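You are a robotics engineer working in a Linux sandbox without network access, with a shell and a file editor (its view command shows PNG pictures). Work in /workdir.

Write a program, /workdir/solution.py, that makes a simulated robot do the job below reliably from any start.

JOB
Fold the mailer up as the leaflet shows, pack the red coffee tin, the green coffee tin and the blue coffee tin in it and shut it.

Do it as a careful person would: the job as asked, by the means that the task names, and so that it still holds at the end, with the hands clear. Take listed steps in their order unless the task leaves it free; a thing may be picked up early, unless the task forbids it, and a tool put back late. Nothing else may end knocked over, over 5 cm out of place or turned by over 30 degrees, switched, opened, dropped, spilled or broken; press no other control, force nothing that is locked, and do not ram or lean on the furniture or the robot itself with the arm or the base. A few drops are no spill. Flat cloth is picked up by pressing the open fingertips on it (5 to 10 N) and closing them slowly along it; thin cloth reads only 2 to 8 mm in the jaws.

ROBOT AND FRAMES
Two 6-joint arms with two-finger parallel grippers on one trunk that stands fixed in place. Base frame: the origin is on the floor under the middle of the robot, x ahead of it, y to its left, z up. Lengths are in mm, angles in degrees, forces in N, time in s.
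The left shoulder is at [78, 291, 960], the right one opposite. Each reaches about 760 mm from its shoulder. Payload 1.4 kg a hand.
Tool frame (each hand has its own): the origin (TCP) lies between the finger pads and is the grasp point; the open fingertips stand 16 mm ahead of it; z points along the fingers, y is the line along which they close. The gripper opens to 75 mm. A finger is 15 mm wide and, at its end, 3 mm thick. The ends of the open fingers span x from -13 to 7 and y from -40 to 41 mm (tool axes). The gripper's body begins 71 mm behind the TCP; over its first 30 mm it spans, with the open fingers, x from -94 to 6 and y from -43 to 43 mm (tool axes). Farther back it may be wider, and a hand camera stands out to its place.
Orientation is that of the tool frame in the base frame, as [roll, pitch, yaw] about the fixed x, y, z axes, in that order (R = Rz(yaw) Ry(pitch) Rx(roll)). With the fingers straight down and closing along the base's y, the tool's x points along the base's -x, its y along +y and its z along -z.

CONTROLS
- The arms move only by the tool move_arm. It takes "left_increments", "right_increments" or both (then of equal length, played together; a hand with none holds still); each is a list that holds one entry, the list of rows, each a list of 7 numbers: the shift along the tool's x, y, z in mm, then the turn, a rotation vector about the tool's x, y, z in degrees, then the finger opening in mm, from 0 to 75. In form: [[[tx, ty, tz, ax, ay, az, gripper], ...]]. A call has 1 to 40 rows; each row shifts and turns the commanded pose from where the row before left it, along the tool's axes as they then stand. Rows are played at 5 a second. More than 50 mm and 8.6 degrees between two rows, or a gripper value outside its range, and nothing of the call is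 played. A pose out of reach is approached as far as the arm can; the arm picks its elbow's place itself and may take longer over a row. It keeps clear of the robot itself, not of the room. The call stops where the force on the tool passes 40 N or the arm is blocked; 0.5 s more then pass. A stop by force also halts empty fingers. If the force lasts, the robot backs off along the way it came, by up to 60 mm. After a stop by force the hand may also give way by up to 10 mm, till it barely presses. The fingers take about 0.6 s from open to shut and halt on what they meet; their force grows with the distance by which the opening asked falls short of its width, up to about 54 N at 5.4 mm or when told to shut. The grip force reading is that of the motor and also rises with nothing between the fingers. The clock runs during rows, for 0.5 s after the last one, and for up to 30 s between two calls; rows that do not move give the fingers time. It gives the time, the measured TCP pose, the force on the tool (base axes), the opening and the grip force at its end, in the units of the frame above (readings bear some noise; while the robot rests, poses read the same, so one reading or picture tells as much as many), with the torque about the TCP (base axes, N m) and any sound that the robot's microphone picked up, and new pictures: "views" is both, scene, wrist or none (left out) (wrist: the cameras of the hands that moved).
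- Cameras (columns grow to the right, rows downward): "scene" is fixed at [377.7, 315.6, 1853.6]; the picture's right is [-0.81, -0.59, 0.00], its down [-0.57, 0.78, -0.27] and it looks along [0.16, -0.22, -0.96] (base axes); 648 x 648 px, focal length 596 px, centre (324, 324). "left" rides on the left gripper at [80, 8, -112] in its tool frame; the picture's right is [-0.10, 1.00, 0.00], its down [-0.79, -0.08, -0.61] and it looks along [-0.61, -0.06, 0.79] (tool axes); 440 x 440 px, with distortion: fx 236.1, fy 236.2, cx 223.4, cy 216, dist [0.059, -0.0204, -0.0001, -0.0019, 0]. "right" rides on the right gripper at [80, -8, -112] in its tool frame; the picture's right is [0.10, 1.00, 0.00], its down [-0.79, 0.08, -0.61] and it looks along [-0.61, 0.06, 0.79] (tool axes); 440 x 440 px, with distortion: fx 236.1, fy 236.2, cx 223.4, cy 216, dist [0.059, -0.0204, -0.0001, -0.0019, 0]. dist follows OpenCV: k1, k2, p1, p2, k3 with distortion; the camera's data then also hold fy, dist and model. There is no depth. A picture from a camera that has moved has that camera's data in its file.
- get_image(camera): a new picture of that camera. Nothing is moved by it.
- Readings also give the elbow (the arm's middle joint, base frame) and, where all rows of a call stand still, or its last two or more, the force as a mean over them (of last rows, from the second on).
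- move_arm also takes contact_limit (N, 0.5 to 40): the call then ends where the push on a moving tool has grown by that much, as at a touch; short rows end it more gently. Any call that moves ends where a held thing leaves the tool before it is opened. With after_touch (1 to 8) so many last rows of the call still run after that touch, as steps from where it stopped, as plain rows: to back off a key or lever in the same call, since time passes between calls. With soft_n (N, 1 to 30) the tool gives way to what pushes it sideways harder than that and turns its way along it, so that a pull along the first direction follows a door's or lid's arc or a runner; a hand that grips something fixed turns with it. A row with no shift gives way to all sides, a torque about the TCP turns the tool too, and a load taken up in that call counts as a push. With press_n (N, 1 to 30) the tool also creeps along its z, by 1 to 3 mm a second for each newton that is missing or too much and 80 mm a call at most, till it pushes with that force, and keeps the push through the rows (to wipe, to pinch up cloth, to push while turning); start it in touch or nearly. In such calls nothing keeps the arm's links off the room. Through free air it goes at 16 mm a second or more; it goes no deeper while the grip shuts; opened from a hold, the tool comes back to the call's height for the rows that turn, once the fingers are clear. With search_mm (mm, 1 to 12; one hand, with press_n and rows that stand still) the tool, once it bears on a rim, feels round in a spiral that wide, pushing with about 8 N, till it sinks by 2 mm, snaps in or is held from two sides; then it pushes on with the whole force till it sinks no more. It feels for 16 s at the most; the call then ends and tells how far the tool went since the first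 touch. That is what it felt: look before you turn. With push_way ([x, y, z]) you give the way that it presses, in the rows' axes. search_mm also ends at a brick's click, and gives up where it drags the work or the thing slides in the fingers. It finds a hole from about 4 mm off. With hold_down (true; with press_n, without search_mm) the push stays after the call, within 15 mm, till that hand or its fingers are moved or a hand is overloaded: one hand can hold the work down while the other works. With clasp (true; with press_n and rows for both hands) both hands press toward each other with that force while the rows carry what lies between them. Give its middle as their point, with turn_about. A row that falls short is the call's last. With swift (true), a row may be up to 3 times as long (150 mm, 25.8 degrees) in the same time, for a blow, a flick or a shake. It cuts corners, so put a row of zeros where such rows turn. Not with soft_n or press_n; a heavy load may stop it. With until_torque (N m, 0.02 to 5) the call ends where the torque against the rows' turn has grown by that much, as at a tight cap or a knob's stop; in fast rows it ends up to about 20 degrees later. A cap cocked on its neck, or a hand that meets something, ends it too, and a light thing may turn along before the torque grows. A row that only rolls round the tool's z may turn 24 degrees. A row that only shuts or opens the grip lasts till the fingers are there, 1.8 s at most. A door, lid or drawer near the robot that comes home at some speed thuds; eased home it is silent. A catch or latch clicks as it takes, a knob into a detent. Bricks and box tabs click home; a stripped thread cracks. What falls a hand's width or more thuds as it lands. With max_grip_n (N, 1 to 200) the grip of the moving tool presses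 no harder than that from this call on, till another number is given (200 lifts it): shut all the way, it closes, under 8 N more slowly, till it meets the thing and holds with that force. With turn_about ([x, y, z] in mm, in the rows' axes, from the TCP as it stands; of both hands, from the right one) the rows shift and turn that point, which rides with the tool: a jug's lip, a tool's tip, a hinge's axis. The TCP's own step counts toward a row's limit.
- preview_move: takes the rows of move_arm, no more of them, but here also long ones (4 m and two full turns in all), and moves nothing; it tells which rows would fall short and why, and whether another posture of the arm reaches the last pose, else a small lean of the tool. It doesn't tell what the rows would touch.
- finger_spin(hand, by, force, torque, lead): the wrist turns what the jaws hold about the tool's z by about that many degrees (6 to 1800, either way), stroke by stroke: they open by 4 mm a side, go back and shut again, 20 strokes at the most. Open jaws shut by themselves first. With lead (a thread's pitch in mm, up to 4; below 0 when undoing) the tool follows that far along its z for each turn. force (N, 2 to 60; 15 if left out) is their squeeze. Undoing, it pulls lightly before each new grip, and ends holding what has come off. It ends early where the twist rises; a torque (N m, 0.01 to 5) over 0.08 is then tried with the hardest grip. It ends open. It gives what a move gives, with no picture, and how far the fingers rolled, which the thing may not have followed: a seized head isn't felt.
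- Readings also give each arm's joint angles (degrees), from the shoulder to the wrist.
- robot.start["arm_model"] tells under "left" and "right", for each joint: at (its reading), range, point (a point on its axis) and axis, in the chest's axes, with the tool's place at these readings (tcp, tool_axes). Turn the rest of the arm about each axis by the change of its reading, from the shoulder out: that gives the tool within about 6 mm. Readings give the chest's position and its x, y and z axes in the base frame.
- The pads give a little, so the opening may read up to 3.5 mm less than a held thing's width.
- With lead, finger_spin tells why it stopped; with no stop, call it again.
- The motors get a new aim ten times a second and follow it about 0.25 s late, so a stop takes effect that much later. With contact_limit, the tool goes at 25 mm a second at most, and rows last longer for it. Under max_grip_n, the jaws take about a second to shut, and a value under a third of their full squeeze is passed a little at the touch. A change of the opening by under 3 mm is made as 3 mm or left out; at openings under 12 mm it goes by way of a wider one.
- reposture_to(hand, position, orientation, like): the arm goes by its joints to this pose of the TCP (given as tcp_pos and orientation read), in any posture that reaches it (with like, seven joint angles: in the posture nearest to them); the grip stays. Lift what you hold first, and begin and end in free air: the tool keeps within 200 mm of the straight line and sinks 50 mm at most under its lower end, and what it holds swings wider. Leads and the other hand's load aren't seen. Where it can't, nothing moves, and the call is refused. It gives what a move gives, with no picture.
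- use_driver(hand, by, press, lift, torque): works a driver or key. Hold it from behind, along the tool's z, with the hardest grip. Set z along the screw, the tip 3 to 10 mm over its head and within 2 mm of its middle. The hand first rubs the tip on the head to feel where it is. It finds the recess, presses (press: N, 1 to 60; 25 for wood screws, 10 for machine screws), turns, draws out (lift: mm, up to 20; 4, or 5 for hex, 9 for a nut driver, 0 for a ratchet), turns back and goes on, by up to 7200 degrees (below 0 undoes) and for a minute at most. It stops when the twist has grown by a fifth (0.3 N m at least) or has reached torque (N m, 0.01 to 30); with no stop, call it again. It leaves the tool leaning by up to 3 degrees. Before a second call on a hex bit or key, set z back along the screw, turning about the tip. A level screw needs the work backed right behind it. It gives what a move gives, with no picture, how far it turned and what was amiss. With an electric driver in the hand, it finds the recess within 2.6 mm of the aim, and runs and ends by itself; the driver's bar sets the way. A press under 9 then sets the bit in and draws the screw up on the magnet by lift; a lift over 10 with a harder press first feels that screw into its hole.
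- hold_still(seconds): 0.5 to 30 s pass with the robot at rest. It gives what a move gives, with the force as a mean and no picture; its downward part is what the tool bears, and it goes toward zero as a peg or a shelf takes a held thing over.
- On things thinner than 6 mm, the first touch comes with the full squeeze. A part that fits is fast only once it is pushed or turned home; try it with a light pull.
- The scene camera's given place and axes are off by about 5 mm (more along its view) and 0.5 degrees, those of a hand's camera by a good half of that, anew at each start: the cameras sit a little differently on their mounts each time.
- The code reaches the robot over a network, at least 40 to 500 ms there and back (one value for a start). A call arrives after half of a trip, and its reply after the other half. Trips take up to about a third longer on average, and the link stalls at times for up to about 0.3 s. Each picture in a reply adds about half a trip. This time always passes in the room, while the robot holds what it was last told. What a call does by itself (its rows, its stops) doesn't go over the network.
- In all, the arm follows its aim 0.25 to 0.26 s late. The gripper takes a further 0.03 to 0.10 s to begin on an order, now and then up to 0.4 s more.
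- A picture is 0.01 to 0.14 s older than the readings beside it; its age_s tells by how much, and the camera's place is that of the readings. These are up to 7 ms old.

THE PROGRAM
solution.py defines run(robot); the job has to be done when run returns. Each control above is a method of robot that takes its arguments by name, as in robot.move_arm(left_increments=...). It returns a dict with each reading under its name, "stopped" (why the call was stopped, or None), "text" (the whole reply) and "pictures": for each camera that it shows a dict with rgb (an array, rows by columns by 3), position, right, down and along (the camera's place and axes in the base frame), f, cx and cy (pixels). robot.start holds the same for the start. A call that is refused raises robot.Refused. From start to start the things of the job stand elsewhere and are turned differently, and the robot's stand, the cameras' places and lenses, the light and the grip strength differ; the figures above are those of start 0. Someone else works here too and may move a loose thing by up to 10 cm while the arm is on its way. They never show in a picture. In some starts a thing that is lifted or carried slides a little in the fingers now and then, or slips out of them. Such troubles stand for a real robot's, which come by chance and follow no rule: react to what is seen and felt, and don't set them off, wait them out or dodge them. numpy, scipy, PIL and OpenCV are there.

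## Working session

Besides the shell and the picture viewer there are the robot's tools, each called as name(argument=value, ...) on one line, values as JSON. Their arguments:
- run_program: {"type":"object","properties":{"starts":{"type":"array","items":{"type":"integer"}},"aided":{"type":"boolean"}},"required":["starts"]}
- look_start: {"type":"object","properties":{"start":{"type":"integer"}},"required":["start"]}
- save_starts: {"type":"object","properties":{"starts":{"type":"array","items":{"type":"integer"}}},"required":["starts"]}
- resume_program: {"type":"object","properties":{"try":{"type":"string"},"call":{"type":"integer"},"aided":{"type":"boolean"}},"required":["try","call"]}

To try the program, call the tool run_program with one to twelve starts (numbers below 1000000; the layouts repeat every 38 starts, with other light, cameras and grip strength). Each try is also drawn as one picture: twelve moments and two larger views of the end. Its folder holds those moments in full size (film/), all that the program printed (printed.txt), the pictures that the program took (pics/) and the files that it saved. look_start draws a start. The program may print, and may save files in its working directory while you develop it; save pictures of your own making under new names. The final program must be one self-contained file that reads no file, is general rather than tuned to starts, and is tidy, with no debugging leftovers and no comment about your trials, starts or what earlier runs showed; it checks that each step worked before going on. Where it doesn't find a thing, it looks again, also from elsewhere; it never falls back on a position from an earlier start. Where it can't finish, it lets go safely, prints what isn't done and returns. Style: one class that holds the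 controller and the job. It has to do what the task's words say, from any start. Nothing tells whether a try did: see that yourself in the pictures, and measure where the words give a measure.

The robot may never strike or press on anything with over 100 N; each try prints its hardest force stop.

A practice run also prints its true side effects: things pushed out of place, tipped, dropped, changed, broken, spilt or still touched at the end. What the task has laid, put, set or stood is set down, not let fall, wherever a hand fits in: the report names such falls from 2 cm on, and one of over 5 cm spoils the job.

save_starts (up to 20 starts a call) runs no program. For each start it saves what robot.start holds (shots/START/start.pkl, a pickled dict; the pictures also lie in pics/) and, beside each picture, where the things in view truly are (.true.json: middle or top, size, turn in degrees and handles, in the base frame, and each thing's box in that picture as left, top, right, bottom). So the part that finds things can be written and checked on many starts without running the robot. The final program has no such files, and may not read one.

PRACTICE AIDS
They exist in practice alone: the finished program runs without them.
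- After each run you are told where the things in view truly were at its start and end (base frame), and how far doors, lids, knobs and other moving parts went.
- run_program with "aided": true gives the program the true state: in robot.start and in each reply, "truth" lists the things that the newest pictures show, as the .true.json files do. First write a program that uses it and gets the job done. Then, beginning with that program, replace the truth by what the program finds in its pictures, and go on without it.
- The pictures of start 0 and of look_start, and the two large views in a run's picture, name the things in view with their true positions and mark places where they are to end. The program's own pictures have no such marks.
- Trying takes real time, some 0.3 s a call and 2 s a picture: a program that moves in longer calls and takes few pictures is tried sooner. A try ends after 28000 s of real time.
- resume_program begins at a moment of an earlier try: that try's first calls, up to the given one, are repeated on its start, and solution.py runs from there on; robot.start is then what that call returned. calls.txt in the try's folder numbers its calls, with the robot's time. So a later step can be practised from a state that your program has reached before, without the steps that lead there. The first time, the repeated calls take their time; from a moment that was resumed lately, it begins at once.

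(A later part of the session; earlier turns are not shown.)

```bash
cd /workdir; sed -n 1,330p p/g_steps.py
```

```text
    # ------------------------------------------------------------ holding and pushing the mailer

    def pin(self, hand, approach, R, force):
        """Sets the shut fingers on the last point of the approach and leans on it."""
        spot = tip_at(approach[-1], R)
        self.travel({hand: tip_at(approach[0], R)})
        self.confirm()
        self.go({hand: [tip_at(p, R) for p in approach[1:-1]] + [shift(0, 0, 11) @ spot]})
        self.go({hand: [spot, Way(spot, 0, -force * Z)]}, step=4, rest=1)

    def unpin(self, hand, *shifts):
        T = self.aim(hand)
        self.go({hand: [T, shift(0, 0, 8) @ T]}, step=6)
        self.go({hand: [shift(*s) @ T for s in shifts]})

    def pin_floor(self, hand, out, force):
        x = SIDE[hand] * out
        self.pin(hand, [(x, -25, 130), (x, 0, 70), (x, 5, 3)], along_jaws(hand, 33, 15), force)

    def unpin_floor(self, hand):
        self.unpin(hand, (0, -5, 67), (0, -30, 127), (SIDE[hand] * 100, -45, 150))

    def hold_front(self, hand):
        """Takes the front wall of the finished tray by its faces and leans on it."""
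        T = tip_at([SIDE[hand] * 50, -66.5, 47], along_jaws(hand, 45))
        self.travel({hand: T @ shift(0, 0, -70)}, 30)
        self.confirm()
        self.go({hand: [T]}, step=15, rest=1)
        self.go({hand: [Way(grip=0)]}, rest=4, max_grip_n=28)
        self.check(self.width(hand) > 1, 'the front wall was missed')
        self.go({hand: [Way(T, 0, -16 * Z)]}, step=4)

    def release_front(self, hand):
        T = self.aim(hand)
        self.go({hand: [T, Way(T, 26), T, T, T @ shift(0, 0, -60), shift(SIDE[hand] * 70, 0, 10) @ T @ shift(0, 0, -90)]},
                step=20, max_grip_n=200)

    def drag(self, moves):
        """Takes the mailer through these moves with a fingertip on each flat side panel."""
        places = [self.place @ D for D in (moves[0], moves[len(moves) // 2], moves[-1])]

        def way(spot):
            return unit(carry(moves[-1], spot) - spot)

        def hold(hand, spot, turn, lean, spin):
            azimuth = joints(hand, places[1] @ pose(spot, axes(-Z, X)))[0]
            T = tip_at(spot, leaning(azimuth - place_of(self.place)[2] + turn, lean, spin))
            room = min(self.room(hand, shift(0, 0, z) @ T, 0, 30, place)
                       for place, z in zip(places + places[::2], (0, 0, 0, 90, 90)))
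            dig = digging(hand, self.place @ T, self.place[:3, :3] @ way(spot))
            cost = 14 * max(dig - .2, 0) + 3 * max(-dig - .4, 0) + abs(np.array([lean, turn, spin, spot[1]])) @ [.08, .03, .01, .03]
            return min(room, 18) - cost, T

        holds = {hand: max((hold(hand, np.array([SIDE[hand] * 145, y, 3.]), turn, lean, spin)
                            for y in (0, -45) for lean in (0, 12, 25, 38) for turn in (0, -40, 40, -80, 80)
                            for spin in (0, -60, 60)), key=lambda h: h[0])[1] for hand in HANDS}
        self.travel({hand: shift(0, 0, 90) @ T for hand, T in holds.items()})
        self.confirm()
        self.go({hand: [shift(0, 0, 11) @ T] for hand, T in holds.items()})
        self.go({hand: [T, Way(T, 0, -11 * Z)] for hand, T in holds.items()}, step=4, rest=1)
        push = {hand: 6 * way(carry(T, TIP)) - 11 * Z for hand, T in holds.items()}
        for D in moves[1:] + moves[-1:]:
            self.go({hand: [Way(D @ T, 0, push[hand])] for hand, T in holds.items()}, step=8, rest=1)
            lag = {hand: (carry(D @ T, TIP) - carry(self.now(hand), TIP)) * [1, 1, 0] for hand, T in holds.items()}
            for hand in HANDS:
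                change = .2 * lag[hand] + .5 * (self.load(hand)[0][2] - 11) * Z
                push[hand] = np.clip(push[hand] + change, [-11, -11, -20], [11, 11, -6])
            if max(map(norm, lag.values())) > 28:
                break
        ends = {hand: pose(-lag[hand]) @ D @ T for hand, T in holds.items()}
        self.go({hand: [Way(T, 0, -11 * Z), T, shift(0, 0, 12) @ T] for hand, T in ends.items()}, step=6)
        self.go({hand: [shift(0, 0, 90) @ T] for hand, T in ends.items()})
        return D

    def slide(self, moves):
        """Takes the mailer through these moves by its front wall."""
        places = [self.place @ D for D in (moves[0], moves[len(moves) // 2], moves[-1])]

        def hold(hand, out, lean):
            T = tip_at([SIDE[hand] * out, -66.5, 45], along_jaws(hand, lean))
            room = min(self.room(hand, shift(0, 0, z) @ T, 30, 35, place) for place in places for z in (0, 60))
            return min(room, 16) - .05 * abs(lean - 15) - .05 * abs(out), hand, T

        _, hand, T = max((hold(h, out, lean) for h in HANDS for out in (-45, 45, 65) for lean in (0, 15, 30, 45)),
                         key=lambda h: h[0])
        aside = shift(0, -55 * cos(self.fold['front']), 0)
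        self.travel({hand: shift(0, 0, 60) @ aside @ T}, 30)
        self.confirm()
        self.go({hand: [aside @ T, T]}, step=15, rest=1)
        self.go({hand: [Way(grip=0)]}, rest=4, max_grip_n=20)
        self.go({hand: [D @ T for D in moves]}, step=12, rest=2)
        T = moves[-1] @ T
        self.go({hand: [Way(T, 30), T, T, shift(0, 0, 60) @ T]}, step=20, max_grip_n=200)
        return moves[-1]

    def bring_to_station(self, name):
        """Moves the mailer to where the arms have reach and room for this step."""
        for _ in range(4):
            station = self.choose_station(name)
            if station is None:
                return
            here = place_of(self.place)
            count = 2 + int((norm((station - here)[:2]) + 2.5 * abs(station - here)[2]) / 25)
            moves = [inv(self.place) @ on_table(*(here + (station - here) * t)) for t in np.linspace(0, 1, count)]
            self.place = self.place @ (self.slide if self.fold['front'] > 70 else self.drag)(moves)
            self.look()

    # ------------------------------------------------------------ folding the tray

    def lift_edge(self, name):
        """Bends a flat panel up a little: one finger pins its crease while the other rolls its edge up."""
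        panel, roll = PANELS[name], 39 if 'inner' in name else 42
        out, axis = panel.out, np.cross(panel.out, Z)
        edge = np.array([*EDGES[name], 0.]) + (0, 9, -9)[self.attempt % 3] * axis
        length = dot(edge - panel.hinge, out)
        grip = min(length + (11, 8)[self.attempt % 2], 75)

        def hold(hand, across, ahead):
            R = rot(axis, -5) @ axes(-across * sin(ahead) - Z * cos(ahead), across)
            inner = np.array([np.interp(ahead, [-10, -5, 5, 10], [-1, 2.5, 2.5, 6]),
                              -np.sign(R[:, 1] @ out) * grip / 2, 14])
            T = tip_at(edge + 7 * out, R, inner * [1, -1, 1])
            rolled = about(edge - (grip - 7) * out, axis, roll + 5) @ shift(*-7 * out) @ T
            room = min(self.room(hand, A, grip, 45) for A in (T, shift(0, 0, 70) @ T, rolled, shift(0, 0, 40) @ rolled))
            return min(room, 12) - .2 * abs(ahead) + .001 * self.reach(hand, self.place @ T), hand, T, inner

        _, hand, T, inner = max((hold(h, across, ahead) for h in HANDS for across in (axis, -axis)
                                 for ahead in range(-30, 31, 5)), key=lambda h: h[0])
        outer = inner * [1, -1, 1]
        self.travel({hand: shift(0, 0, 70) @ T}, grip)
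        self.confirm()
        self.go({hand: [shift(0, 0, 10) @ T]}, rest=1)
        self.go({hand: [T, Way(T, grip, -8 * Z, outer)]}, step=3, rest=1)
        for _ in range(4):
            T = self.now(hand)
            self.go({hand: [Way(about(carry(T, outer), axis, .7) @ T, grip, -22 * Z - 3 * out, inner)]}, step=5, rest=1)
            force, torque = self.load(hand)
            if 1000 * dot(torque, axis) < -grip / 7 * max(force[2], 1):
                break
        self.go({hand: [Way(shift(*-3.5 * out) @ self.aim(hand), 0, -22 * Z - 5 * out, inner)]}, rest=6, max_grip_n=12)
        self.check(self.width(hand) > length - 8, 'the edge was missed')
        inner = inner * [1, self.width(hand) / grip, 1]
        pivot = np.r_[carry(self.now(hand), inner)[:2], carry(self.aim(hand), inner)[2]]
        T = tip_at(pivot, self.now(hand)[:3, :3], inner)
        self.expect({name: 14}, 4)
        self.go({hand: [Way(about(pivot, axis, a) @ T, 0, -23 * Z - 4 * out, inner) for a in (0, .7, 1.4, 2.2, 3.5, 5, roll)]},
                turn=2.5, rest=1)
        held, T = self.width(hand) > length - 10, self.aim(hand)
        self.go({hand: [Way(T, 0, -12 * Z, inner), Way(T, grip), T, shift(0, 0, 6) @ T]}, step=12, rest=1)
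        self.go({hand: [shift(0, 0, 40) @ T]}, max_grip_n=200)
        if not held:
            self.expect({name: 0}, 8)
        self.check(held, 'the edge slipped from the fingers')
        self.done.add(name)

    def behind_back(self, angle, out, radius=None):
        """The left fingertip behind the back wall, or behind the lid that hangs on it."""
        radius = radius or np.interp(angle, [40, 90, 120, 143], [134, 150, 145, 120])
        R = across_jaws('left', np.interp(angle, [30, 90, 130], [52, 40, 30]),
                        np.interp(angle, [15, 45, 80], [25, 15, 0]), np.interp(angle, [90, 150], [0, 10]))
        return tip_at([-out, 66.5 + radius * cos(angle), 1.5 + radius * sin(angle)], R)

    def raise_back(self):
        """Gets a finger under the lid by its lifted wing and swings the back wall up."""
        low = np.array([2.5, 39, 14])

        def wedge(angle, out):
            R = rot(X, max(angle - 10, 0) / 2) @ across_jaws('left', 66, 22)
            return Way(tip_at([-out, 66.5 + 134 * cos(angle), 1.5 + 134 * sin(angle)], R, low), 75)

        flat = self.fold['back'] < 18
        self.done.discard('left wing')
        self.travel({'left': wedge(15, 180).pose if flat else self.behind_back(15, 180)}, 75 * flat)
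        self.pin('right', [(75, -25, 110), (75, -25, 3)], across_jaws('right', 50, 30), 22)
        self.expect({'back': 56}, 30, {'left wing': 6})
        if flat:
            self.go({'left': [wedge(4, 170), wedge(.6, 162)]}, step=8, rest=1)
            self.go({'left': [wedge(.6, 140), wedge(1, 115), wedge(5, 105), wedge(8, 95)]}, step=8)
            self.go({'left': [wedge(a, 95) for a in np.linspace(8, 78, 7)[1:]]}, step=12)
            self.go({'left': [wedge(55, 95), wedge(32, 100), wedge(28, 175)]}, step=15)
        self.go({'left': [Way(grip=0), self.behind_back(10, 175), self.behind_back(4, 165)]}, rest=1)
        sweep = [self.behind_back(a, 105 if a < 40 else 88) for a in np.linspace(4, 108, 10)]
        self.go({'left': sweep}, step=13, rest=1)
        self.go({'left': sweep[:2:-1] + [self.behind_back(38, 200)]}, step=20)
        self.unpin('right', (70, 0, 50))

    def crease_back(self):
        """Presses the back wall far over, so that it stays upright when let go."""
        start = min(self.fold['back'] - 17, 40)
        self.travel({'left': self.behind_back(start, 200)})
        self.pin('right', [(143, -35, 80), (143, -35, 3)], across_jaws('right', 45, 10), 24)
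        self.expect({'back': 84}, 20)
        self.expect({'lid': 1}, 0)
        self.expect({'left back ear': -31, 'right back ear': -31}, 15)
        self.go({'left': [self.behind_back(a, 88) for a in np.linspace(start, 143, 11)]}, step=14, rest=1)
        self.go({'left': [self.behind_back(a, 88, r) for a, r in ((146, 90), (143, 62), (140, 52))]}, step=12, rest=1)
        for a, force in ((150, 10), (160, 18), (163, 26)):
            push = force * np.array([0, -sin(a), cos(a)])
            self.go({'left': [Way(self.behind_back(a - 5, 88, 52), 0, push)]}, step=6, rest=2)
        self.go({'left': [self.behind_back(a, 88, 52) for a in np.linspace(150, 60, 9)]
                 + [self.behind_back(40, 88, 70), self.behind_back(40, 200, 75)]}, step=15)
        self.unpin('right', (60, 0, 110))

    def raise_front(self):
        """Lifts the front wall by its edge and presses it far over."""
        def arc(angle, radius, wall=0, inward=0, onward=0):
            T = tip_at([79, -66.5 - radius * cos(angle), 1.5 + radius * sin(angle)],
                       along_jaws('right', 27, np.interp(angle, [60, 120], [22, 10])))
            return Way(T, 0, rot(X, -wall) @ [0, inward, onward])

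        self.travel({'right': shift(0, 0, 100) @ arc(2, 75).pose})
        self.pin('left', [(-55, -5, 110), (-55, 20, 40), (-55, 22, 3)], along_jaws('left', 27, 16), 25)
        self.done.discard('front')
        self.expect({'front': 90}, 40)
        self.expect({'left front ear': -38, 'right front ear': -38}, 20)
        self.go({'right': [arc(8, 74), arc(2, 72)]}, step=20, rest=1)
        self.go({'right': [arc(2, 61), arc(2, 60, 13, 5)]}, step=5, rest=1)
        self.go({'right': [arc(12, 59, 22, 5, 3), arc(25, 57, 35, 4, 4.5)]}, step=5, rest=1)
        self.go({'right': [arc(40, 54, 48, 2, 4.5), arc(55, 51, 62, 1, 4.5), arc(70, 50, 75, 0, 4.5),
                           arc(85, 50, 90, 0, 4.5)] + [arc(a, 50, a, 0, 5) for a in (100, 115, 130)]}, step=8, rest=1)
        for a, force in ((145, 10), (155, 18), (163, 25)):
            self.go({'right': [arc(a - 3, 50, a, 0, force)]}, step=6, rest=2)
        self.go({'right': [arc(a, 50) for a in (150, 130, 110, 90, 70, 60)] + [shift(0, -10, 70) @ arc(60, 50).pose]},
                step=15)
        self.unpin('left', (0, -15, 70), (-30, -40, 130))

    def fold_ear(self, hand, wall):
        """Swings an ear far in, so that it stays square when let go."""
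        s, f = SIDE[hand], 1 if wall == 'back' else -1
        hinge, flat, inward = np.array([105 * s, 67.3 * f, 23.5]), s * X, -f * Y

        def arc(a):
            R = (across_jaws(hand, np.interp(a, [40, 160], [58, 50]), np.interp(a, [40, 160], [25, 52]))
                 if wall == 'back' else along_jaws(hand, 45, np.interp(a, [60, 160], [5, -12])))
            return tip_at(hinge + 42 * (flat * cos(a) + inward * sin(a)) + 4 * (flat * sin(a) - inward * cos(a)), R)

        far = self.attempt > 0 or self.fold[f'{hand} {wall} ear'] < -52
        start, x, y = (-62, 120, 138) if far else (-32, 140, 120 if wall == 'back' else 127)
        path = ([(215, 0, 90), (205, y - 15, 45), (185, y, 24), (x, y, 24)] if wall == 'back' else
                [(x, -y, 100), (x, -y, 24)])
        path = [tip_at([s * x, y, z], arc(0)[:3, :3]) for x, y, z in path]
        self.travel({hand: path[0]})
        self.pin_floor(OTHER[hand], 40, 18)
        self.expect({f'{hand} {wall} ear': 86}, 40)
        self.go({hand: path[1:]})
        self.go({hand: [arc(a) for a in np.linspace(start, 172, 14)]}, step=14, rest=1)
        self.go({hand: [arc(a) for a in np.linspace(172, 65, 5)[1:]] + [shift(s * 50, -f * 10, 70) @ arc(65)]}, step=20)
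        self.unpin_floor(OTHER[hand])

    def square_wall(self, wall):
        """Nudges a wall upright again that its ears have pushed outward."""
        f, x = (1, 92) if wall == 'back' else (-1, 65)
        R = across_jaws('right', 58) if wall == 'back' else along_jaws('right', 35, 15)
        path = [tip_at([x, f * (73.5 + 44 * cos(a)), 1.5 + 44 * sin(a)], R) for a in (60, 85, 105)]
        path = ([tip_at([205, 0, 110], R), tip_at([205, 100, 50], R)] if wall == 'back' else
                [shift(0, 0, 60) @ path[0]]) + path
        self.travel({'right': path[0]})
        self.pin_floor('left', 50, 18)
        self.expect({wall: 89}, 8)
        self.go({'right': path[1:] + path[-2::-1]}, step=15)
        self.unpin_floor('left')
        self.done.add(f'square {wall}')

    def push_wing_back(self, hand):
        """Pushes a wing, or the lid that leans in with it, out of the side panel's way."""
        def at(y):
            return tip_at([SIDE[hand] * 138, y, 135], across_jaws(hand, 50, 0, 10))

        depth = 92 if self.fold[f'{hand} wing'] > 10 else 57
        self.travel({hand: at(5)})
        self.pin_floor(OTHER[hand], 35 if self.locked() else 50, 22)
        self.expect({f'{hand} wing': 0}, 10 * (depth > 60))
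        self.go({hand: [at(30), at(depth)]}, step=10, rest=2)
        self.go({hand: [at(30), shift(SIDE[hand] * 20, 0, 0) @ at(5)]}, step=20)

    def crease_top(self, hand):
        """Raises a side panel, clamps its inner crease straight and bends the stiffer crease next to that."""
        s = SIDE[hand]

        def rise(a, radius, lean, pitch=0, inward=0, onward=0):
            T = tip_at([s * (108.3 + radius * cos(a)), -22, 1.5 + radius * sin(a)], across_jaws(hand, lean) @ rot(Y, -pitch))
            return Way(T, 0, rot(Y, -s * (a + 8)) @ [-s * inward, 0, onward])

        def held(wall, top=0, back=0):
            crease = [s * (108.3 + 62 * cos(wall)), -45, 1.5 + 62 * sin(wall)]
            return tip_at(crease, across_jaws(hand, 90 - wall - top) @ rot(Y, -6)) @ shift(0, 0, -back)

        self.travel({hand: shift(0, 0, 70) @ rise(0, 142, 28).pose})
        self.go({hand: [rise(4, 142, 28), rise(1, 140, 28)]}, step=15, rest=1)
        self.go({hand: [rise(1, 130, 28), rise(1, 129, 28, 0, 3)]}, step=5, rest=1)
        self.go({hand: [rise(8, 127, 30, 0, 3, 1), rise(16, 124, 36, 0, 3, 1.5), rise(28, 119, 44, 0, 2, 1.5)]}, step=7)
        self.go({hand: [rise(42, 112, 52), rise(55, 106, 54), rise(68, 94, 54, 8), rise(78, 84, 55, 16),
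                        rise(88, 79, 55, 22)]}, step=12, rest=1)
        self.go({hand: [rise(60, 95, 54, 10), rise(30, 115, 52), rise(30, 155, 48), Way(held(47, 0, 90), 75)]}, step=20)
        self.go({hand: [held(47, 0, 40), Way(held(47, 0, 12), 50), Way(held(47), 30)]}, step=10, rest=1)
        self.go({hand: [Way(grip=0)]}, rest=4, max_grip_n=36)
        self.check(self.width(hand) > 1, 'the side panel was missed')
        self.go({hand: [held(47 - 11 * t, 70 * t) for t in np.linspace(0, 1, 11)[1:]]}, turn=4, rest=2)
        self.done.add(f'{hand} top')
        self.go({hand: [held(38, 55), held(40, 40)]}, turn=5)
        self.go({hand: [Way(grip=45), Way(grip=45), held(40, 40, 95)]}, step=20, max_grip_n=200)

    def roll_side(self, hand):
        """Raises a side wall, rolls its inner wall over the ears and presses the tabs home."""
        s, upper = SIDE[hand], np.sign(across_jaws(hand, 50)[2, 1])

        def tool(x, z, lean, pitch, grip, force=np.zeros(3)):
            at = np.array([2.5, upper * (grip / 2 + 1.4), 13])
            return Way(tip_at([s * x, -22, z], across_jaws(hand, lean) @ rot(Y, -pitch), at), grip, force, at)

        def rise(a, grip=50):
            """The upper finger behind the inner wall's crease, and the lower one under the outer wall."""
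            return tool(108.3 + 79 * cos(a), 1.5 + 79 * sin(a), 55, np.interp(a, [40, 90], [10, 22]), grip)

        def roll(a, radius=42, force=0):
            """One finger pushes the inner wall round while the other backs the outer wall."""
            x = 108.3 - 6.8 * sin(a / 2) - radius * sin(a) + 3 * cos(a)
            z = 64.6 + 6.8 * cos(a / 2) + radius * cos(a) + 3 * sin(a)
            low, backing = np.interp(a, [90, 120, 150, 180], [42, 38, 28, 22.6]), np.interp(a, [75, 110], [116, 111.5])
            lean = min(angle_of(z - low, backing - x), 55)
            grip = min(max((backing - x) / cos(lean), (z - 56) / sin(max(lean, 1))) - 2.8, 75)
            return tool(x, z, lean, 22, grip, force * np.array([-s * max(cos(a - 18), 0), 0, -sin(a - 18)]))

        self.push_wing_back(hand)
        self.done = self.done - {'square back', 'square front', f'{hand} inner'} | {f'{hand} raised'}
        self.expect({f'{hand} wall': 50, f'{hand} top': 20, f'{hand} inner': 20}, 20)
        self.maybe = [{f'{hand} {k}': a for k, a in state.items()} for state in
                      (LOCKED, {'wall': 55, 'top': 45, 'inner': 55}, {'wall': 0, 'top': 0, 'inner': 0})]
        if f'{hand} top' not in self.done:
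```

```bash
cd /workdir; sed -n 330,620p p/g_steps.py; cat w/devtail.py
```

```text
        if f'{hand} top' not in self.done:
            self.crease_top(hand)
        self.travel({hand: rise(42).pose @ shift(0, 0, -75)}, 50, 12)
        self.go({hand: [rise(42), rise(55), rise(70), rise(85), rise(93, 40)]}, step=12, rest=1)
        self.go({hand: [roll(a, 13, 4) for a in (55, 70, 85)]}, step=4, rest=1)
        self.go({hand: [roll(100, 13, 5), roll(115, 13, 5), roll(130, 14, 5)]}, step=4, rest=1)
        self.check(self.now(hand)[2, 3] < self.aim(hand)[2, 3] + 15, 'the fingers are caught on the side wall')
        clicks, T = self.clicks, shift(0, 0, 8) @ roll(180).pose
        rocked = about(np.array([s * 111, 0, 30]), Y, s * 11) @ T
        self.go({hand: [roll(140, 24, 2), roll(150, 36), roll(160)]}, step=5, rest=1)
        self.go({hand: [Way(T, 0)]}, step=6, rest=5, max_grip_n=28)
        for _ in range(4):
            if self.width(hand) > 10.5:
                self.go({hand: [rocked, rocked, rocked, T]}, turn=2.5, rest=2, max_grip_n=28)
        self.go({hand: [T]}, rest=2, max_grip_n=14)
        for force in (20, 26):
            if self.clicks == clicks:
                self.go({hand: [Way(T, 0, -force * Z)]}, step=4, rest=3)
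        self.go({hand: [shift(0, 0, -4) @ T]}, step=4)
        if self.clicks > clicks or self.rehearsal is not None:
            self.expect({'front': 89.3, 'back': 89.3, **{f'{hand} {k}': a for k, a in LOCKED.items()}}, 0)
            self.maybe = []
        else:
            self.go({hand: [roll(a) for a in (160, 140, 120, 100)]}, step=8, max_grip_n=200)
        self.go({hand: [Way(grip=75 if self.maybe else 34)]}, rest=1, max_grip_n=200)
        T = self.aim(hand)
        self.go({hand: [T @ shift(0, 0, -55), shift(s * 30, -25, 45) @ T @ shift(0, 0, -55)]}, step=20)
        self.unpin_floor(OTHER[hand])

    # ------------------------------------------------------------ packing

    def best_grasp(self, hand, middle, lean, turns, grip, colour):
        """The room and the pose of the best grasp of an upright tin, of those with these azimuths."""
        def rated(turn):
            T = pose(middle, leaning(turn, lean))
            room = min(self.room(hand, shift(0, 0, z) @ T, grip, 12, but=colour) for z in (0, 85))
            return min(room, 12) - .02 * abs(turn - np.mean(turns)), T

        return max(map(rated, turns), key=lambda grasp: grasp[0])

    def plan_carry(self, colour):
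        """The hand, and the poses at which it takes a tin and sets it down.

        A tin that is too far off to go straight into the mailer is first brought nearer.
        """
        middle = carry(inv(self.place), self.tins[colour]) - (TIN_HEIGHT / 2 - 7) * Z
        hand = 'right' if middle[0] > -60 else 'left'

        def on_table_at(middle, lean):
            ahead = joints(hand, self.place @ pose(middle, axes(-Z, X)))[0] - place_of(self.place)[2]
            return self.best_grasp(hand, middle, lean, ahead + np.arange(-60, 61, 15), 75, colour)

        def inside(lean):
            return self.best_grasp(hand, np.r_[SPOTS[colour], TIN_HEIGHT / 2 + 9] + 3 * SIDE[hand] * X, lean,
                                   90 + 90 * SIDE[hand] + np.arange(-20, 21, 5), 68, colour)

        takes = [(lean, *on_table_at(middle, lean)) for lean in range(0, 51, 5)]
        plans = [(min(room, there) - .05 * lean, take, put)
                 for lean, room, take in takes if room > 0 and lean <= 35 for there, put in [inside(lean)]]
        room, take, put = max(plans, key=lambda plan: plan[0], default=(-1, None, None))
        if room > 1:
            return hand, take, put
        lean, room, take = max(takes, key=lambda t: t[1] - .15 * t[0])
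        self.check(room > -3, f'the {colour} tin is out of reach')
        spots = [np.array([x, self.place[1, 3] - SIDE[hand] * y, TABLE]) for y in range(210, 391, 30)
                 for x in np.arange(self.nearest + 70, 500, 30)]
        grasps = [on_table_at(carry(inv(self.place), p) + (TIN_HEIGHT / 2 + 6) * Z, lean)
                  for p in spots if self.keep_off(p) > TIN_RADIUS + 15]
        self.check(grasps, 'there is no room to set the tin down')
        return hand, take, max(grasps, key=lambda grasp: grasp[0] - .005 * norm(grasp[1][:2, 3]))[1]

    def pack(self, colour):
        """Carries a tin into the mailer, or nearer to it."""
        if colour not in self.tins:
            self.search_tins(colour)
        hand, take, put = self.plan_carry(colour)
        self.travel({hand: shift(0, 0, 70) @ take}, 75, rest=1, views='wrist')
        take = pose(self.tin_offset(hand, colour)) @ take
        self.go({hand: [shift(0, 0, 70) @ take, shift(0, 0, 25) @ take, take]}, step=15, rest=2)
        self.go({hand: [Way(grip=0)]}, rest=6, max_grip_n=30)
        self.check(abs(self.width(hand) - 2 * TIN_RADIUS) < 6, f'the {colour} tin was missed')
        del self.tins[colour]
        self.held = np.array([(TIN_RADIUS * cos(a), TIN_RADIUS * sin(a), z - TIN_HEIGHT / 2 - 7)
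                              for a in range(0, 360, 45) for z in (0, TIN_HEIGHT)]) @ take[:3, :3]
        self.go({hand: [shift(0, 0, 33) @ take, shift(0, 0, 80) @ take]}, step=15, holding=True)
        self.travel({hand: shift(0, 0, 85) @ put}, None, holding=True)
        self.check(self.width(hand) > 2 * TIN_RADIUS - 8, f'the {colour} tin was lost')
        self.go({hand: [shift(0, 0, 14) @ put, shift(0, 0, 5) @ put]}, step=15, rest=1, holding=True)
        self.go({hand: [put]}, step=3, rest=2, holding=True)
        self.check(self.width(hand) > 2 * TIN_RADIUS - 8, f'the {colour} tin was lost')
        if self.in_mailer(put[:3, 3]):
            self.packed[colour] = self.now(hand)[:2, 3]
        self.held = NOTHING
        self.go({hand: [Way(grip=68)]}, rest=3, max_grip_n=200)
        self.go({hand: [shift(0, 0, 75) @ put]})

    # ------------------------------------------------------------ shutting

    def lid_frame(self, angle=None):
        """What takes a point of the upright lid to its place at this angle, or as the lid stands."""
        return about(np.array([0, 66.5, 64.5]), X, self.fold['lid'] if angle is None else angle)

    def fold_wing(self, hand):
        """Takes a wing by its faces and turns it in, then pushes it far over."""
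        s, lid = SIDE[hand], self.lid_frame()
        hinge, finger = np.array([97.2 * s, 67.5, 132]), np.sign(along_jaws(hand, 0)[1, 1])
        start = np.clip(self.fold[f'{hand} wing'], 0, 70)

        def out(a):
            return np.array([s * cos(a), -sin(a), 0])

        def held(a):
            return lid @ tip_at(hinge + 30 * out(a), along_jaws(hand, 58, 0, a))

        def pushed(a, force=3.5):
            grip = np.interp(a, [75, 100], [10, 30])
            at = np.array([2.5, finger * (grip / 2 + 1.4), 14])
            spot = hinge + np.interp(a, [75, 105], [32, 42]) * out(a) + 3 * out(a - 90) + [0, np.interp(a, [100, 160], [0, 6]), -4]
            return Way(lid @ tip_at(spot, along_jaws(hand, 58, 0, np.interp(a, [75, 130], [70, 80])), at),
                       grip, force * out(a + 90), at)

        self.travel({hand: held(start) @ shift(0, 0, -50)}, 50)
        self.hold_front(OTHER[hand])
        self.expect({f'{hand} wing': 50}, 25)
        self.go({hand: [held(start)]}, step=20, rest=1)
        self.go({hand: [Way(grip=0)]}, rest=5, max_grip_n=20)
        self.check(self.width(hand) > 1, 'the wing was missed')
        self.go({hand: [held(a) for a in np.linspace(start, 70, 8)]}, rest=1)
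        self.go({hand: [pushed(a) for a in np.linspace(80, 172, 12)]}, step=10, rest=2, max_grip_n=200)
        self.expect({f'{hand} wing': 91}, 0 if f'{hand} wing folded' in self.done else 4)
        self.maybe = [] if f'{hand} wing folded' in self.done else [{f'{hand} wing': a} for a in (10, 35, 55)]
        self.done.add(f'{hand} wing folded')
        last = pushed(100).pose
        self.go({hand: [pushed(a, 0) for a in np.linspace(154, 100, 4)]
                 + [shift(s * 12, -8, 0) @ last, shift(s * 25, -55, 25) @ last]}, step=20)
        self.travel({hand: tip_at([s * 215, -65, 150], along_jaws(hand, 20))})
        self.release_front(OTHER[hand])

    def fold_tuck(self):
        """Takes the tuck flap by its faces and rolls it over."""
        hinge, lid, start = np.array([0, 66.5, 191.5]), self.fold['lid'], np.clip(self.fold['tuck'], 0, 50)
        upright = tip_at(hinge + [62, 0, 30], axes([-cos(35), 0, -sin(35)], -Z))

        def held(tuck, lid):
            return self.lid_frame(lid) @ about(hinge, X, tuck) @ upright

        self.travel({'right': held(start, lid) @ shift(0, 0, -70)}, 50)
        self.hold_front('left')
        self.expect({'tuck': 50}, 25, {'lid': 8})
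        self.go({'right': [held(start, lid)]}, step=20, rest=1)
        self.go({'right': [Way(grip=0)]}, rest=5, max_grip_n=25)
        self.check(self.width('right') > 1, 'the tuck flap was missed')
        self.go({'right': [held(start + (70 - start) * t, lid * (1 - t)) for t in np.linspace(.1, 1, 10)]
                 + [held(85, -5), held(95, -12), held(103, -18)]}, rest=1)
        self.go({'right': [held(90, -10), held(70, 0), held(52, 3)]}, rest=1)
        self.go({'right': [Way(grip=36), Way(grip=36), held(52, 3) @ shift(0, 0, -55)]}, max_grip_n=200)
        self.release_front('left')

    def shut_lid(self):
        """Bends the tuck flap in with one finger, brings the lid down with the other and presses it home."""
        hinge, finger = np.array([35, 66.5, 64.5]), np.sign(along_jaws('right', 0)[1, 1])

        def out(a):
            return np.array([0, -sin(a), cos(a)])

        def wedged(lid, tuck, ahead, gap, force=0, off=3):
            spot = hinge + 127 * out(lid) + 45 * out(lid + tuck) + off * out(lid + tuck - 90)
            grip = (3 + gap - dot(spot - hinge, out(lid - 90))) / cos(lid - ahead) - 2.8
            at = np.array([2.5, -finger * (grip / 2 + 1.4), 14])
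            return Way(tip_at(spot, along_jaws('right', 20, ahead), at), grip, -force * out(lid), at)

        def pressed(lid, ahead=5, grip=75, force=0):
            at = np.array([2.5, finger * (grip / 2 + 1.4), 14])
            return Way(tip_at(hinge + 96 * out(lid) + 3 * out(lid - 90), along_jaws('right', 20, ahead), at),
                       grip, force * out(lid + 90), at)

        lid, upright = (self.fold['lid'], False) if self.lid_lowered() else (0, True)
        bends = [(1, 50, 12, 14, 0), (4, 56, 11, 12, 3), (8, 72, 9, 10, 5), (12, 92, 7, 7, 5), (15, 106, 5, 3, 5),
                 (17, 119, 3, -1, 5)]
        gain = np.interp(lid, [35, 55], [1, .2])
        bends = [wedged(lid + gain * a, tuck, lid + gain * a + ahead - a, gap, force)
                 for a, tuck, ahead, gap, force in bends if upright or tuck > min(self.fold['tuck'], 100) - 16]
        first = (pressed(50) if lid > 66 else
                 wedged(lid + 1, 50 if upright else min(self.fold['tuck'], 100), lid + 14, 14, 0, 22 if upright else 14))
        self.travel({'right': shift(70, 0, 10) @ first.pose}, first.grip)
        if upright:
            self.hold_front('left')
        else:
            self.confirm()
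        self.expect({'lid': 42, 'tuck': 70}, 8)
        self.maybe = [{'lid': 2, 'tuck': 55}, {'lid': 66, 'tuck': 105}, SHUT]
        self.go({'right': [first]})
        if lid <= 66:
            self.go({'right': bends}, step=6, rest=1)
            if upright:
                self.release_front('left')
            for angles, force in (((28, 40), 4), ((50, 58), 3), ((63, 68), 2)):
                if angles[0] > lid + 15 * gain:
                    self.go({'right': [wedged(a, 119, a - 14, -1, force) for a in angles]}, step=5.5, turn=4, rest=1)
            self.go({'right': [pressed(70, 40, 44, 3), pressed(72, 25, 52, 4)]}, step=5, turn=4)
        self.go({'right': [pressed(74, force=4)]}, step=5, turn=4, rest=1)
        self.go({'right': [pressed(a, force=5) for a in (78, 84, 88)]}, step=5, rest=1)
        if carry(self.now('right'), pressed(88).at)[2] < 82:
            self.go({'right': [pressed(89, force=14)]}, step=5, rest=3)
        if carry(self.now('right'), pressed(88).at)[2] < 73:
            self.expect(SHUT, 4)
            self.maybe = [{'lid': 45, 'tuck': 65}, {'left wing': 0}, {'right wing': 0}]
        self.go({'right': [pressed(89), pressed(80), pressed(50), shift(120, 0, 60) @ pressed(50).pose]}, step=8)

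    # ------------------------------------------------------------ the job

    def steps(self):
        """The steps in their order, each with how it is done and how it is seen to be done."""
        steps = []

        def add(name, is_done, *act):
            steps.append((name, partial(*act), is_done))

        def past(crease, least):
            return lambda: self.fold[crease] > least

        def lifted(name):
            corners = carry(panel_frames(self.fold)[NAMES.index(name)], PANELS[name].outline)
            return name in self.done or corners[:, 2].max() > 25

        def squared(wall):
            return self.locked() or f'square {wall}' in self.done and self.fold[wall] > 84

        for name in EDGES:
            add(f'lift the {name} edge', partial(lifted, name), self.lift_edge, name)
        add('raise the back wall', past('back', 42), self.raise_back)
        add('crease the back wall', past('back', 68), self.crease_back)
        add('raise the front wall', past('front', 68), self.raise_front)
        for hand in HANDS[::-1]:
            for wall in ('back', 'front'):
                add(f'fold the {hand} {wall} ear', past(f'{hand} {wall} ear', 62), self.fold_ear, hand, wall)
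        for wall in ('back', 'front'):
            add(f'square the {wall} wall', partial(squared, wall), self.square_wall, wall)
        for hand in HANDS[::-1]:
            add(f'lock the {hand} side', lambda hand=hand: hand in self.locked(), self.roll_side, hand)
        for colour in COLOURS:
            add(f'pack the {colour} tin', lambda colour=colour: colour in self.packed, self.pack, colour)
        for hand in HANDS:
            add(f'fold the {hand} wing', past(f'{hand} wing', 74), self.fold_wing, hand)
        add('fold the tuck flap', past('tuck', 35), self.fold_tuck)
        add('shut the lid', past('lid', 80), self.shut_lid)
        return steps

    def undone(self):
        return [(name, act) for name, act, is_done in self.steps() if not is_done()]

    def see_to(self, name, act):
        """Makes one attempt at a step, and looks at what has come of it."""
        self.attempt = self.attempts[name]
        self.attempts[name] += 1
        if self.attempt == TRIES or self.lid_lowered() and act.func != self.shut_lid:
            raise LookupError(f'could not {name}')
        try:
            self.bring_to_station(name)
            act()
        except RuntimeError as trouble:
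            print(f'{name}: {trouble}')
            self.let_go()
            if self.fold['back'] > 30:
                wings = {f'{hand} wing': 12 if self.fold[f'{hand} wing'] > 60 else 5 for hand in HANDS}
                self.doubt = {'lid': 3, 'tuck': 3, **wings, **self.doubt}
        self.look()

    def work(self):
        try:
            self.calibrate()
            self.rehearse()
            while self.undone():
                self.see_to(*self.undone()[0])
            print('The mailer is folded, packed and shut.')
        except (LookupError, RuntimeError, self.robot.Refused) as trouble:
            self.let_go()
            print(f'Stopped: {trouble}. Not done: {", ".join(name for name, _ in self.undone())}.')


def run(robot):
    Packer(robot).work()


# ---------------------------------------------------------------- development only
import pickle, sys, time, traceback, builtins
np.set_printoptions(formatter={'float':lambda x:f'{x:.0f}' if abs(x)>=10 else f'{x:.1f}'},linewidth=250)
def long_name(n): return n[7:].replace('outer wall','wall').replace('wall top','top').replace('inner wall','inner').replace('front wall','front').replace('back wall','back').replace('tuck flap','tuck').replace('lid wing','wing')
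def short(k): return {'front':'FW','back':'BW','lid':'L','tuck':'TF'}.get(k) or k[0].upper()+{'front ear':'FE','back ear':'BE','wall':'OW','top':'WT','inner':'IW','wing':'WG'}[k.split(' ',1)[1]]
class Proxy:
    def __init__(s,r): s.r=r; s.start=r.start; s.Refused=r.Refused; s.n=0; s.last=r.start
    def __getattr__(s,k):
        f=getattr(s.r,k)
        def call(**kw):
            s.last=f(**kw); s.n+=1; return s.last
        return call
class Quit(Exception): pass
class Dev(Packer):
    def __init__(s,robot):
        if RESUME and 'scene' not in (robot.start.get('pictures') or {}): robot.start['pictures']={'scene':dict(position=X,right=X,down=Y,along=Z)}
        super().__init__(Proxy(robot)); s.f=open('log.txt','w'); s.true={}; s.shown={}; s.M=None; s.gauge=np.eye(4); s.states={}; s.name='cal'; s.skip=[]; s.looks=[]; s.depth=0; s.ttins=[]
        if RESUME:
            st=pickle.loads(RESUME); s.robot.n=st.pop('n'); s.__dict__.update(st); s.reply=dict(s.reply); s.resumed=True
        s.spent=sum(s.attempts.values())-len(s.attempts)
    def p(s,*a): print(*a,file=s.f,flush=True)
    def keep(s):
        st={k:v for k,v in s.__dict__.items() if k not in('robot','f','states','picture','stages','looks','reply','depth','resumed')}
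        st['reply']={k:v for k,v in s.reply.items() if k not in('pictures','arm_model','truth')}; st['n']=s.robot.n
        s.states[s.robot.n]=pickle.dumps(st); pickle.dump(s.states,open('states.pkl','wb'))
    def truth(s):
        o=[]
        for t in s.robot.last.get('truth') or []:
            if t['name']=='mailer':
                s.M=on_table(*t['centre'][:2],t['yaw']); d=place_of(inv(s.place)@s.gauge@s.M); o.append(f'@{d[0]:.0f},{d[1]:.0f},{d[2]:.0f}'+(f",tilt{t['tilt']}" if t['tilt'] else ''))
            elif 'now' in t and t['name'].startswith('mailer'):
                k=long_name(t['name']); s.true[k]=t['now']
                if abs(t['now']-s.shown.get(k,0))>1.5: o.append(f"{short(k)}={t['now']:.0f}"); s.shown[k]=t['now']
        if s.robot.last.get('truth'): s.ttins=[t for t in s.robot.last['truth'] if t['name']=='coffee tin']
        return ' '.join(sorted(o))
    def go(s,plan,*a,**kw):
        if s.rehearsal is not None: return super().go(plan,*a,**kw)
        fr=sys._getframe(1); tag=fr.f_code.co_name; quiet=tag in('travel','unpin')
        if tag in WATCH and 'views' not in kw: kw['views']='scene'
        err=None; c=s.clicks; aims={}
        try: super().go(plan,*a,**kw)
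        except RuntimeError as e: err=e
        if err or not quiet or s.reply['stopped']:
            for h,ways in plan.items():
                at=ways[-1].at if isinstance(ways[-1],Way) else TIP; T,A=s.now(h),s.aim(h)
                s.p(f' {s.robot.n} {tag}:{fr.f_lineno-fr.f_code.co_firstlineno}',h[0],carry(T,at),'e',carry(T,at)-carry(A,at),'F',s.load(h)[0],f'w{s.width(h):.0f}',s.reply.get('heard') or '','|',s.truth())
        if err: s.p('  !!',[l[:260] for l in s.reply['text'].split('\n') if 'reach' in l or 'stop' in l]); raise err
    def fit_arms(s,shots):
        if SHOTS: pickle.dump(({h:[({k:v for k,v in p.items() if k!='layers'},*r) for p,*r in shots[h]] for h in HANDS},s.place,s.camera,{k:v for k,v in s.picture.items() if k!='layers'}),open('shots.pkl','wb'))
        t=time.process_time(); before=s.place; n=super().fit_arms(shots)
        s.p('# arms good',n,'L',s.offsets['left'],'R',s.offsets['right'],'mounts',twist(s.mounts['left']),twist(s.mounts['right']),'place',place_of(inv(before)@s.place),f'cpu {time.process_time()-t:.0f}')
        if s.M is not None: s.gauge=s.place@inv(s.M); s.p('# gauge',place_of(inv(s.M)@s.place))
        return n
    def calibrate(s):
        if not getattr(s,'resumed',0): super().calibrate(); s.p('# tins',s.tins,'leaflet',s.leaflet is not None); s.keep()
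    def look(s):
        global fit_mailer
        plain=fit_mailer; seen=[]; was=dict(s.fold); asked=set(s.doubt); before=s.place; t=time.process_time()
        def spy(*a):
            r=plain(*a); seen.append(r); s.looks.append((s.robot.n,{k:v for k,v in a[0].items() if k!='layers'},a[1:],s.robot.last.get('truth'),s.gauge)); return r
        fit_mailer=spy
        try: super().look()
        finally:
            fit_mailer=plain; tr=s.truth()
            if SHOTS: pickle.dump(s.looks,open('looks.pkl','wb'))
            errs=[k for k in s.fold if abs(s.fold[k]-was[k])>.5 or k in asked]
            wrong=[f'{short(k)}:{s.fold[k]:.0f}/{s.true[k]:.0f}' for k in s.true if abs(s.fold[k]-s.true[k])>5]
            s.p(f'# {s.robot.n} look t={s.reply["time_s"]:.0f}',place_of(s.place),'moved',place_of(inv(before)@s.place),'agree',' '.join(f'{r[2]:.2f}/{r[3]:.0f}' for r in seen[:8]),*([f'{short(k)}={s.fold[k]:.0f}' for k in errs] if not s.true else []),'|',tr,'WRONG' if wrong else '',*wrong,f'cpu {time.process_time()-t:.0f}')
        if s.name.startswith('pack'): s.p('#   tins',s.tins,s.packed,[(carry(inv(s.place)@s.gauge,t['centre']),t['tilt']) for t in s.ttins])
        s.keep()
    def confirm(s):
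        try: super().confirm()
        finally:
            if s.rehearsal is None:
                tr=s.truth()
                if tr and not tr.startswith(('@0,0','@-0,0','@0,-0','@-0,-0')): s.p('  confirm',tr)
    def tin_offset(s,h,c):
        d=super().tin_offset(h,c); s.truth(); s.p('  tin offset',d,'seen',carry(inv(s.place),s.tins[c])+d,[carry(inv(s.place)@s.gauge,t['centre']) for t in s.ttins]); return d
    def plan_carry(s,c):
        h,take,put=super().plan_carry(c); s.p(f'  plan {h} lean {np.degrees(np.arccos(-take[2,2])):.0f}',take[:3,3],put[:3,3],f'room {s.room(h,take,75,12,but=c):.0f} {s.room(h,put,68,12,but=c):.0f}'); return h,take,put
    def choose_station(s,name):
        st=super().choose_station(name)
        if st is not None: s.p('  station',st)
        return st
    def check(s,fine,trouble):
        if not fine and s.rehearsal is None: s.p('  !! check:',trouble)
        super().check(fine,trouble)
    def see_to(s,name,act):
        if UNTIL and UNTIL in name or sum(s.attempts.values())-len(s.attempts)-s.spent>=RETRIES: raise Quit
        s.name=name; s.p('==',name); super().see_to(name,act)
def run(robot):
    global print
    d=Dev(robot); say=builtins.print
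    def print(*a,**k):
        if 'file' in k: say(*a,**k)
        elif str(a[0]).startswith(('The mailer is','Stopped','Trace')): say(str(a[0])[:90],file=d.f,flush=True); say(str(a[0])[:90])
    try: d.work()
    except Quit: pass
    except Exception: d.p(traceback.format_exc()); print(traceback.format_exc()[-600:])
    d.p('# end',d.robot.n,d.name)
```

```bash
cd /workdir; cp -r p w/p_bak10; grep -n -B3 "!! \[" runs/059_start59/log.txt | cut -c1-330 | head -70
```

```text
1-  !! check: out of reach
2- 9 travel:2 l [-113 -120 154] e [0.0 0.0 0.0] F [1.6 6.0 1.7] w75  | @-4,3,0
3:  !! ["left hand out of reach, approached as far as the arm can: row 11 (row 11: the arm would meet the robot's body; short by 4.0 mm and 5.0 degrees)"]
--
39- 73 lift_edge:23 l [-60 -134 -1.1] e [-4.6 1.7 -1.1] F [0.8 0.3 1.3] w73  | @-0,1,-0
40-  !! check: out of reach
41- 74 lift_edge:26 l [-60 -62 5.2] e [0.0 0.0 0.0] F [-0.5 -0.4 3.3] w73  | @-0,1,-0
42:  !! ["left hand out of reach, approached as far as the arm can: row 1 (row 1: the arm would meet the robot's body; short by 4.0 mm and 1.0 degrees)"]
--
103- 164 pin:6 l [-57 19 0.4] e [-2.0 -2.6 -2.6] F [2.3 2.6 19] w0  | @-0,-0,-0
104-  !! check: out of reach
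105- 165 raise_front:12 r [78 -140 27] e [0.0 0.0 0.0] F [-0.5 -0.6 1.0] w0  | @-0,-0,-0
106:  !! ["right hand out of reach, approached as far as the arm can: row 5 (row 5: the arm would meet the robot's body; short by 15.0 mm and 0.0 degrees)"]
--
125- 192 pin:6 l [-56 21 2.4] e [-0.6 -1.3 -0.6] F [1.9 4.2 17] w0  | @-1,0,-0 BW=82
126-  !! check: out of reach
127- 193 raise_front:12 r [78 -138 26] e [0.0 0.0 0.0] F [-0.4 0.2 2.4] w0  | @-1,0,-0
128:  !! ["right hand out of reach, approached as far as the arm can: row 5 (row 5: the arm would meet the robot's body; short by 11.0 mm and 0.0 degrees)"]
--
135- 204 pin:6 l [-57 19 -0.0] e [-2.1 -2.8 -3.0] F [0.5 1.9 18] w0  | @-1,1,-0
136-  !! check: out of reach
137- 205 raise_front:12 r [78 -140 28] e [0.0 0.0 0.0] F [-0.3 0.1 1.2] w0  | @-1,1,-0
138:  !! ["right hand out of reach, approached as far as the arm can: row 5 (row 5: the arm would meet the robot's body; short by 14.0 mm and 0.0 degrees)"]
--
145- 216 pin:6 l [-56 21 1.8] e [-1.1 -1.5 -1.2] F [1.3 2.9 19] w0  | @-1,1,-0
146-  !! check: out of reach
147- 217 raise_front:12 r [79 -139 27] e [0.0 0.0 0.0] F [-0.6 0.4 0.2] w0  | @-1,1,-0
148:  !! ["right hand out of reach, approached as far as the arm can: row 5 (row 5: the arm would meet the robot's body; short by 14.0 mm and 0.0 degrees)"]
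--
155- 228 pin:6 l [-56 18 -0.7] e [-1.4 -3.7 -3.7] F [0.9 2.5 20] w0  | @-1,1,-0
156-  !! check: out of reach
157- 229 raise_front:12 r [80 -140 28] e [0.0 0.0 0.0] F [-0.1 0.0 1.6] w0  | @-1,1,-0
158:  !! ["right hand out of reach, approached as far as the arm can: row 5 (row 5: the arm would meet the robot's body; short by 14.0 mm and 0.0 degrees)"]
--
165- 240 pin:6 l [-58 17 -1.1] e [-2.7 -4.5 -4.1] F [0.2 2.0 23] w0  | @-1,1,-0
166-  !! check: out of reach
167- 241 raise_front:12 r [79 -140 27] e [0.0 0.0 0.0] F [-0.3 -1.4 2.1] w0  | @-1,1,-0
168:  !! ["right hand out of reach, approached as far as the arm can: row 5 (row 5: the arm would meet the robot's body; short by 13.0 mm and 0.0 degrees)"]
--
175- 252 pin:6 l [-56 18 -0.7] e [-1.2 -3.9 -3.7] F [1.1 2.3 20] w0  | @-1,1,-0
176-  !! check: out of reach
177- 253 raise_front:12 r [79 -140 27] e [0.0 0.0 0.0] F [1.9 -0.5 1.8] w0  | @-1,1,-0
178:  !! ["right hand out of reach, approached as far as the arm can: row 5 (row 5: the arm would meet the robot's body; short by 13.0 mm and 0.0 degrees)"]
```

```bash
cd /workdir; cat w/env.py; cat w/ed.py; grep -h "!! \[" runs/0[45]*/log.txt | grep -i "reach" | cut -c1-250 | sort | uniq -c | sort -rn | head -30
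```

```text
import glob,pickle,sys
exec(''.join(open(f).read() for f in sorted(glob.glob('/workdir/p/[a-g]_*.py'))))
np.set_printoptions(formatter={'float':lambda x:f'{x:.0f}'},linewidth=200)
class R0:
    start=pickle.load(open('/workdir/shots/0/start.pkl','rb'))
def state(run,call):
    d=Packer(R0); st=pickle.loads(pickle.load(open(f'/workdir/runs/{run}/states.pkl','rb'))[call]); d.__dict__.update(st); return d
def sub(f,a,b,n=1):
    s=open(f).read(); assert s.count(a)>=1,(f,a)
    if n: assert s.count(a)==n,(f,a,s.count(a))
    open(f,'w').write(s.replace(a,b))
def between(f,a,b,new):
    s=open(f).read(); i=s.index(a); j=s.index(b,i) if b else len(s); open(f,'w').write(s[:i]+new+s[j:])
A,B,C,D,E,F,G=['/workdir/p/'+x+'.py' for x in 'a_geometry b_vision c_things d_arms e_control f_look g_steps'.split()]
T='/workdir/w/devtail.py'
      4   !! ['right hand out of reach, approached as far as the arm can: row 23 (row 23: the arm would meet the other arm; short by 11.0 mm and 2.0 degrees)']
      3   !! ['right hand out of reach, approached as far as the arm can: row 23 (row 23: the arm would meet the other arm; short by 10.0 mm and 2.0 degrees)']
      3   !! ['left hand out of reach, approached as far as the arm can: row 8 (row 8: joint 4, 6 at its end (1 is at the shoulder); short by 7.0 mm and 0.0 degrees)']
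      3   !! ['left hand out of reach, approached as far as the arm can: row 33 (row 33: joint 6 at its end (1 is at the shoulder); short by 5.0 mm and 2.0 degrees)']
      3   !! ["right hand out of reach, approached as far as the arm can: row 5 (row 5: the arm would meet the robot's body; short by 14.0 mm and 0.0 degrees)"]
      2   !! ['right hand out of reach, approached as far as the arm can: row 7 (row 7: the arm would meet the other arm; short by 9.0 mm and 3.0 degrees)']
      2   !! ['right hand out of reach, approached as far as the arm can: row 7 (row 7: the arm would meet the other arm; short by 7.0 mm and 1.0 degrees)']
      2   !! ['right hand out of reach, approached as far as the arm can: row 27 (row 27: the arm would meet the other arm; short by 27.0 mm and 5.0 degrees)']
      2   !! ['right hand out of reach, approached as far as the arm can: row 26 (row 26: the arm would meet the other arm; short by 11.0 mm and 2.0 degrees)']
      2   !! ['right hand out of reach, approached as far as the arm can: row 25 (row 25: the arm would meet the other arm; short by 20.0 mm and 1.0 degrees)']
      2   !! ['right hand out of reach, approached as far as the arm can: row 2 (row 2: the arm would meet the other arm; short by 17.0 mm and 7.0 degrees)']
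      2   !! ['left hand out of reach, approached as far as the arm can: row 1 (row 1: the arm would meet the other arm; short by 28.0 mm and 0.0 degrees)', 'stops so far: 1, the hardest at 40 N']
      2   !! ["right hand out of reach, approached as far as the arm can: row 5 (row 5: the arm would meet the robot's body; short by 13.0 mm and 0.0 degrees)"]
      2   !! ["left hand out of reach, approached as far as the arm can: row 4 (row 4: the arm would meet the robot's body; short by 25.0 mm and 2.0 degrees)"]
      1   !! ['right hand out of reach, approached as far as the arm can: row 15 (row 15: joint 4 at its end (1 is at the shoulder); short by 18.0 mm and 5.0 degrees)']
      1   !! ['left hand out of reach, approached as far as the arm can: row 8 (row 8: joint 4, 6 at its end (1 is at the shoulder); short by 14.0 mm and 0.0 degrees)']
      1   !! ['left hand out of reach, approached as far as the arm can: row 8 (row 8: joint 4, 6 at its end (1 is at the shoulder); short by 13.0 mm and 0.0 degrees)']
      1   !! ['left hand out of reach, approached as far as the arm can: row 7 (row 7: the arm would meet the other arm; short by 25.0 mm and 5.0 degrees)']
      1   !! ['left hand out of reach, approached as far as the arm can: row 4 (row 4: the arm would meet the other arm; short by 13.0 mm and 0.0 degrees)', 'stops so far: 2, the hardest at 43 N']
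      1   !! ['left hand out of reach, approached as far as the arm can: row 4 (row 4: the arm would meet the other arm; short by 13.0 mm and 0.0 degrees)', 'stops so far: 1, the hardest at 40 N']
      1   !! ['left hand out of reach, approached as far as the arm can: row 4 (row 4: the arm would meet the other arm; short by 12.0 mm and 0.0 degrees)', 'stops so far: 1, the hardest at 40 N']
      1   !! ['left hand out of reach, approached as far as the arm can: row 4 (row 4: joint 4 at its end (1 is at the shoulder); short by 6.0 mm and 0.0 degrees)']
      1   !! ['left hand out of reach, approached as far as the arm can: row 33 (row 33: joint 6 at its end (1 is at the shoulder); short by 6.0 mm and 2.0 degrees)']
      1   !! ['left hand out of reach, approached as far as the arm can: row 33 (row 33: joint 6 at its end (1 is at the shoulder); short by 4.0 mm and 2.0 degrees)']
      1   !! ['left hand out of reach, approached as far as the arm can: row 18 (row 18: the arm would meet the other arm; short by 4.0 mm and 0.0 degrees)', 'stops so far: 2, the hardest at 43 N']
      1   !! ['left hand out of reach, approached as far as the arm can: row 1 (row 1: joint 6 at its end (1 is at the shoulder); short by 1.0 mm and 3.0 degrees)', 'stops so far: 1, the hardest at 42 N']
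      1   !! ["right hand out of reach, approached as far as the arm can: row 5 (row 5: the arm would meet the robot's body; short by 15.0 mm and 0.0 degrees)"]
      1   !! ["right hand out of reach, approached as far as the arm can: row 5 (row 5: the arm would meet the robot's body; short by 11.0 mm and 0.0 degrees)"]
      1   !! ["right hand out of reach, approached as far as the arm can: row 4 (row 4: the arm would meet the robot's body; short by 21.0 mm and 0.0 degrees)"]
      1   !! ["right hand out of reach, approached as far as the arm can: row 4 (row 4: the arm would meet the robot's body; short by 11.0 mm and 0.0 degrees)"]
```

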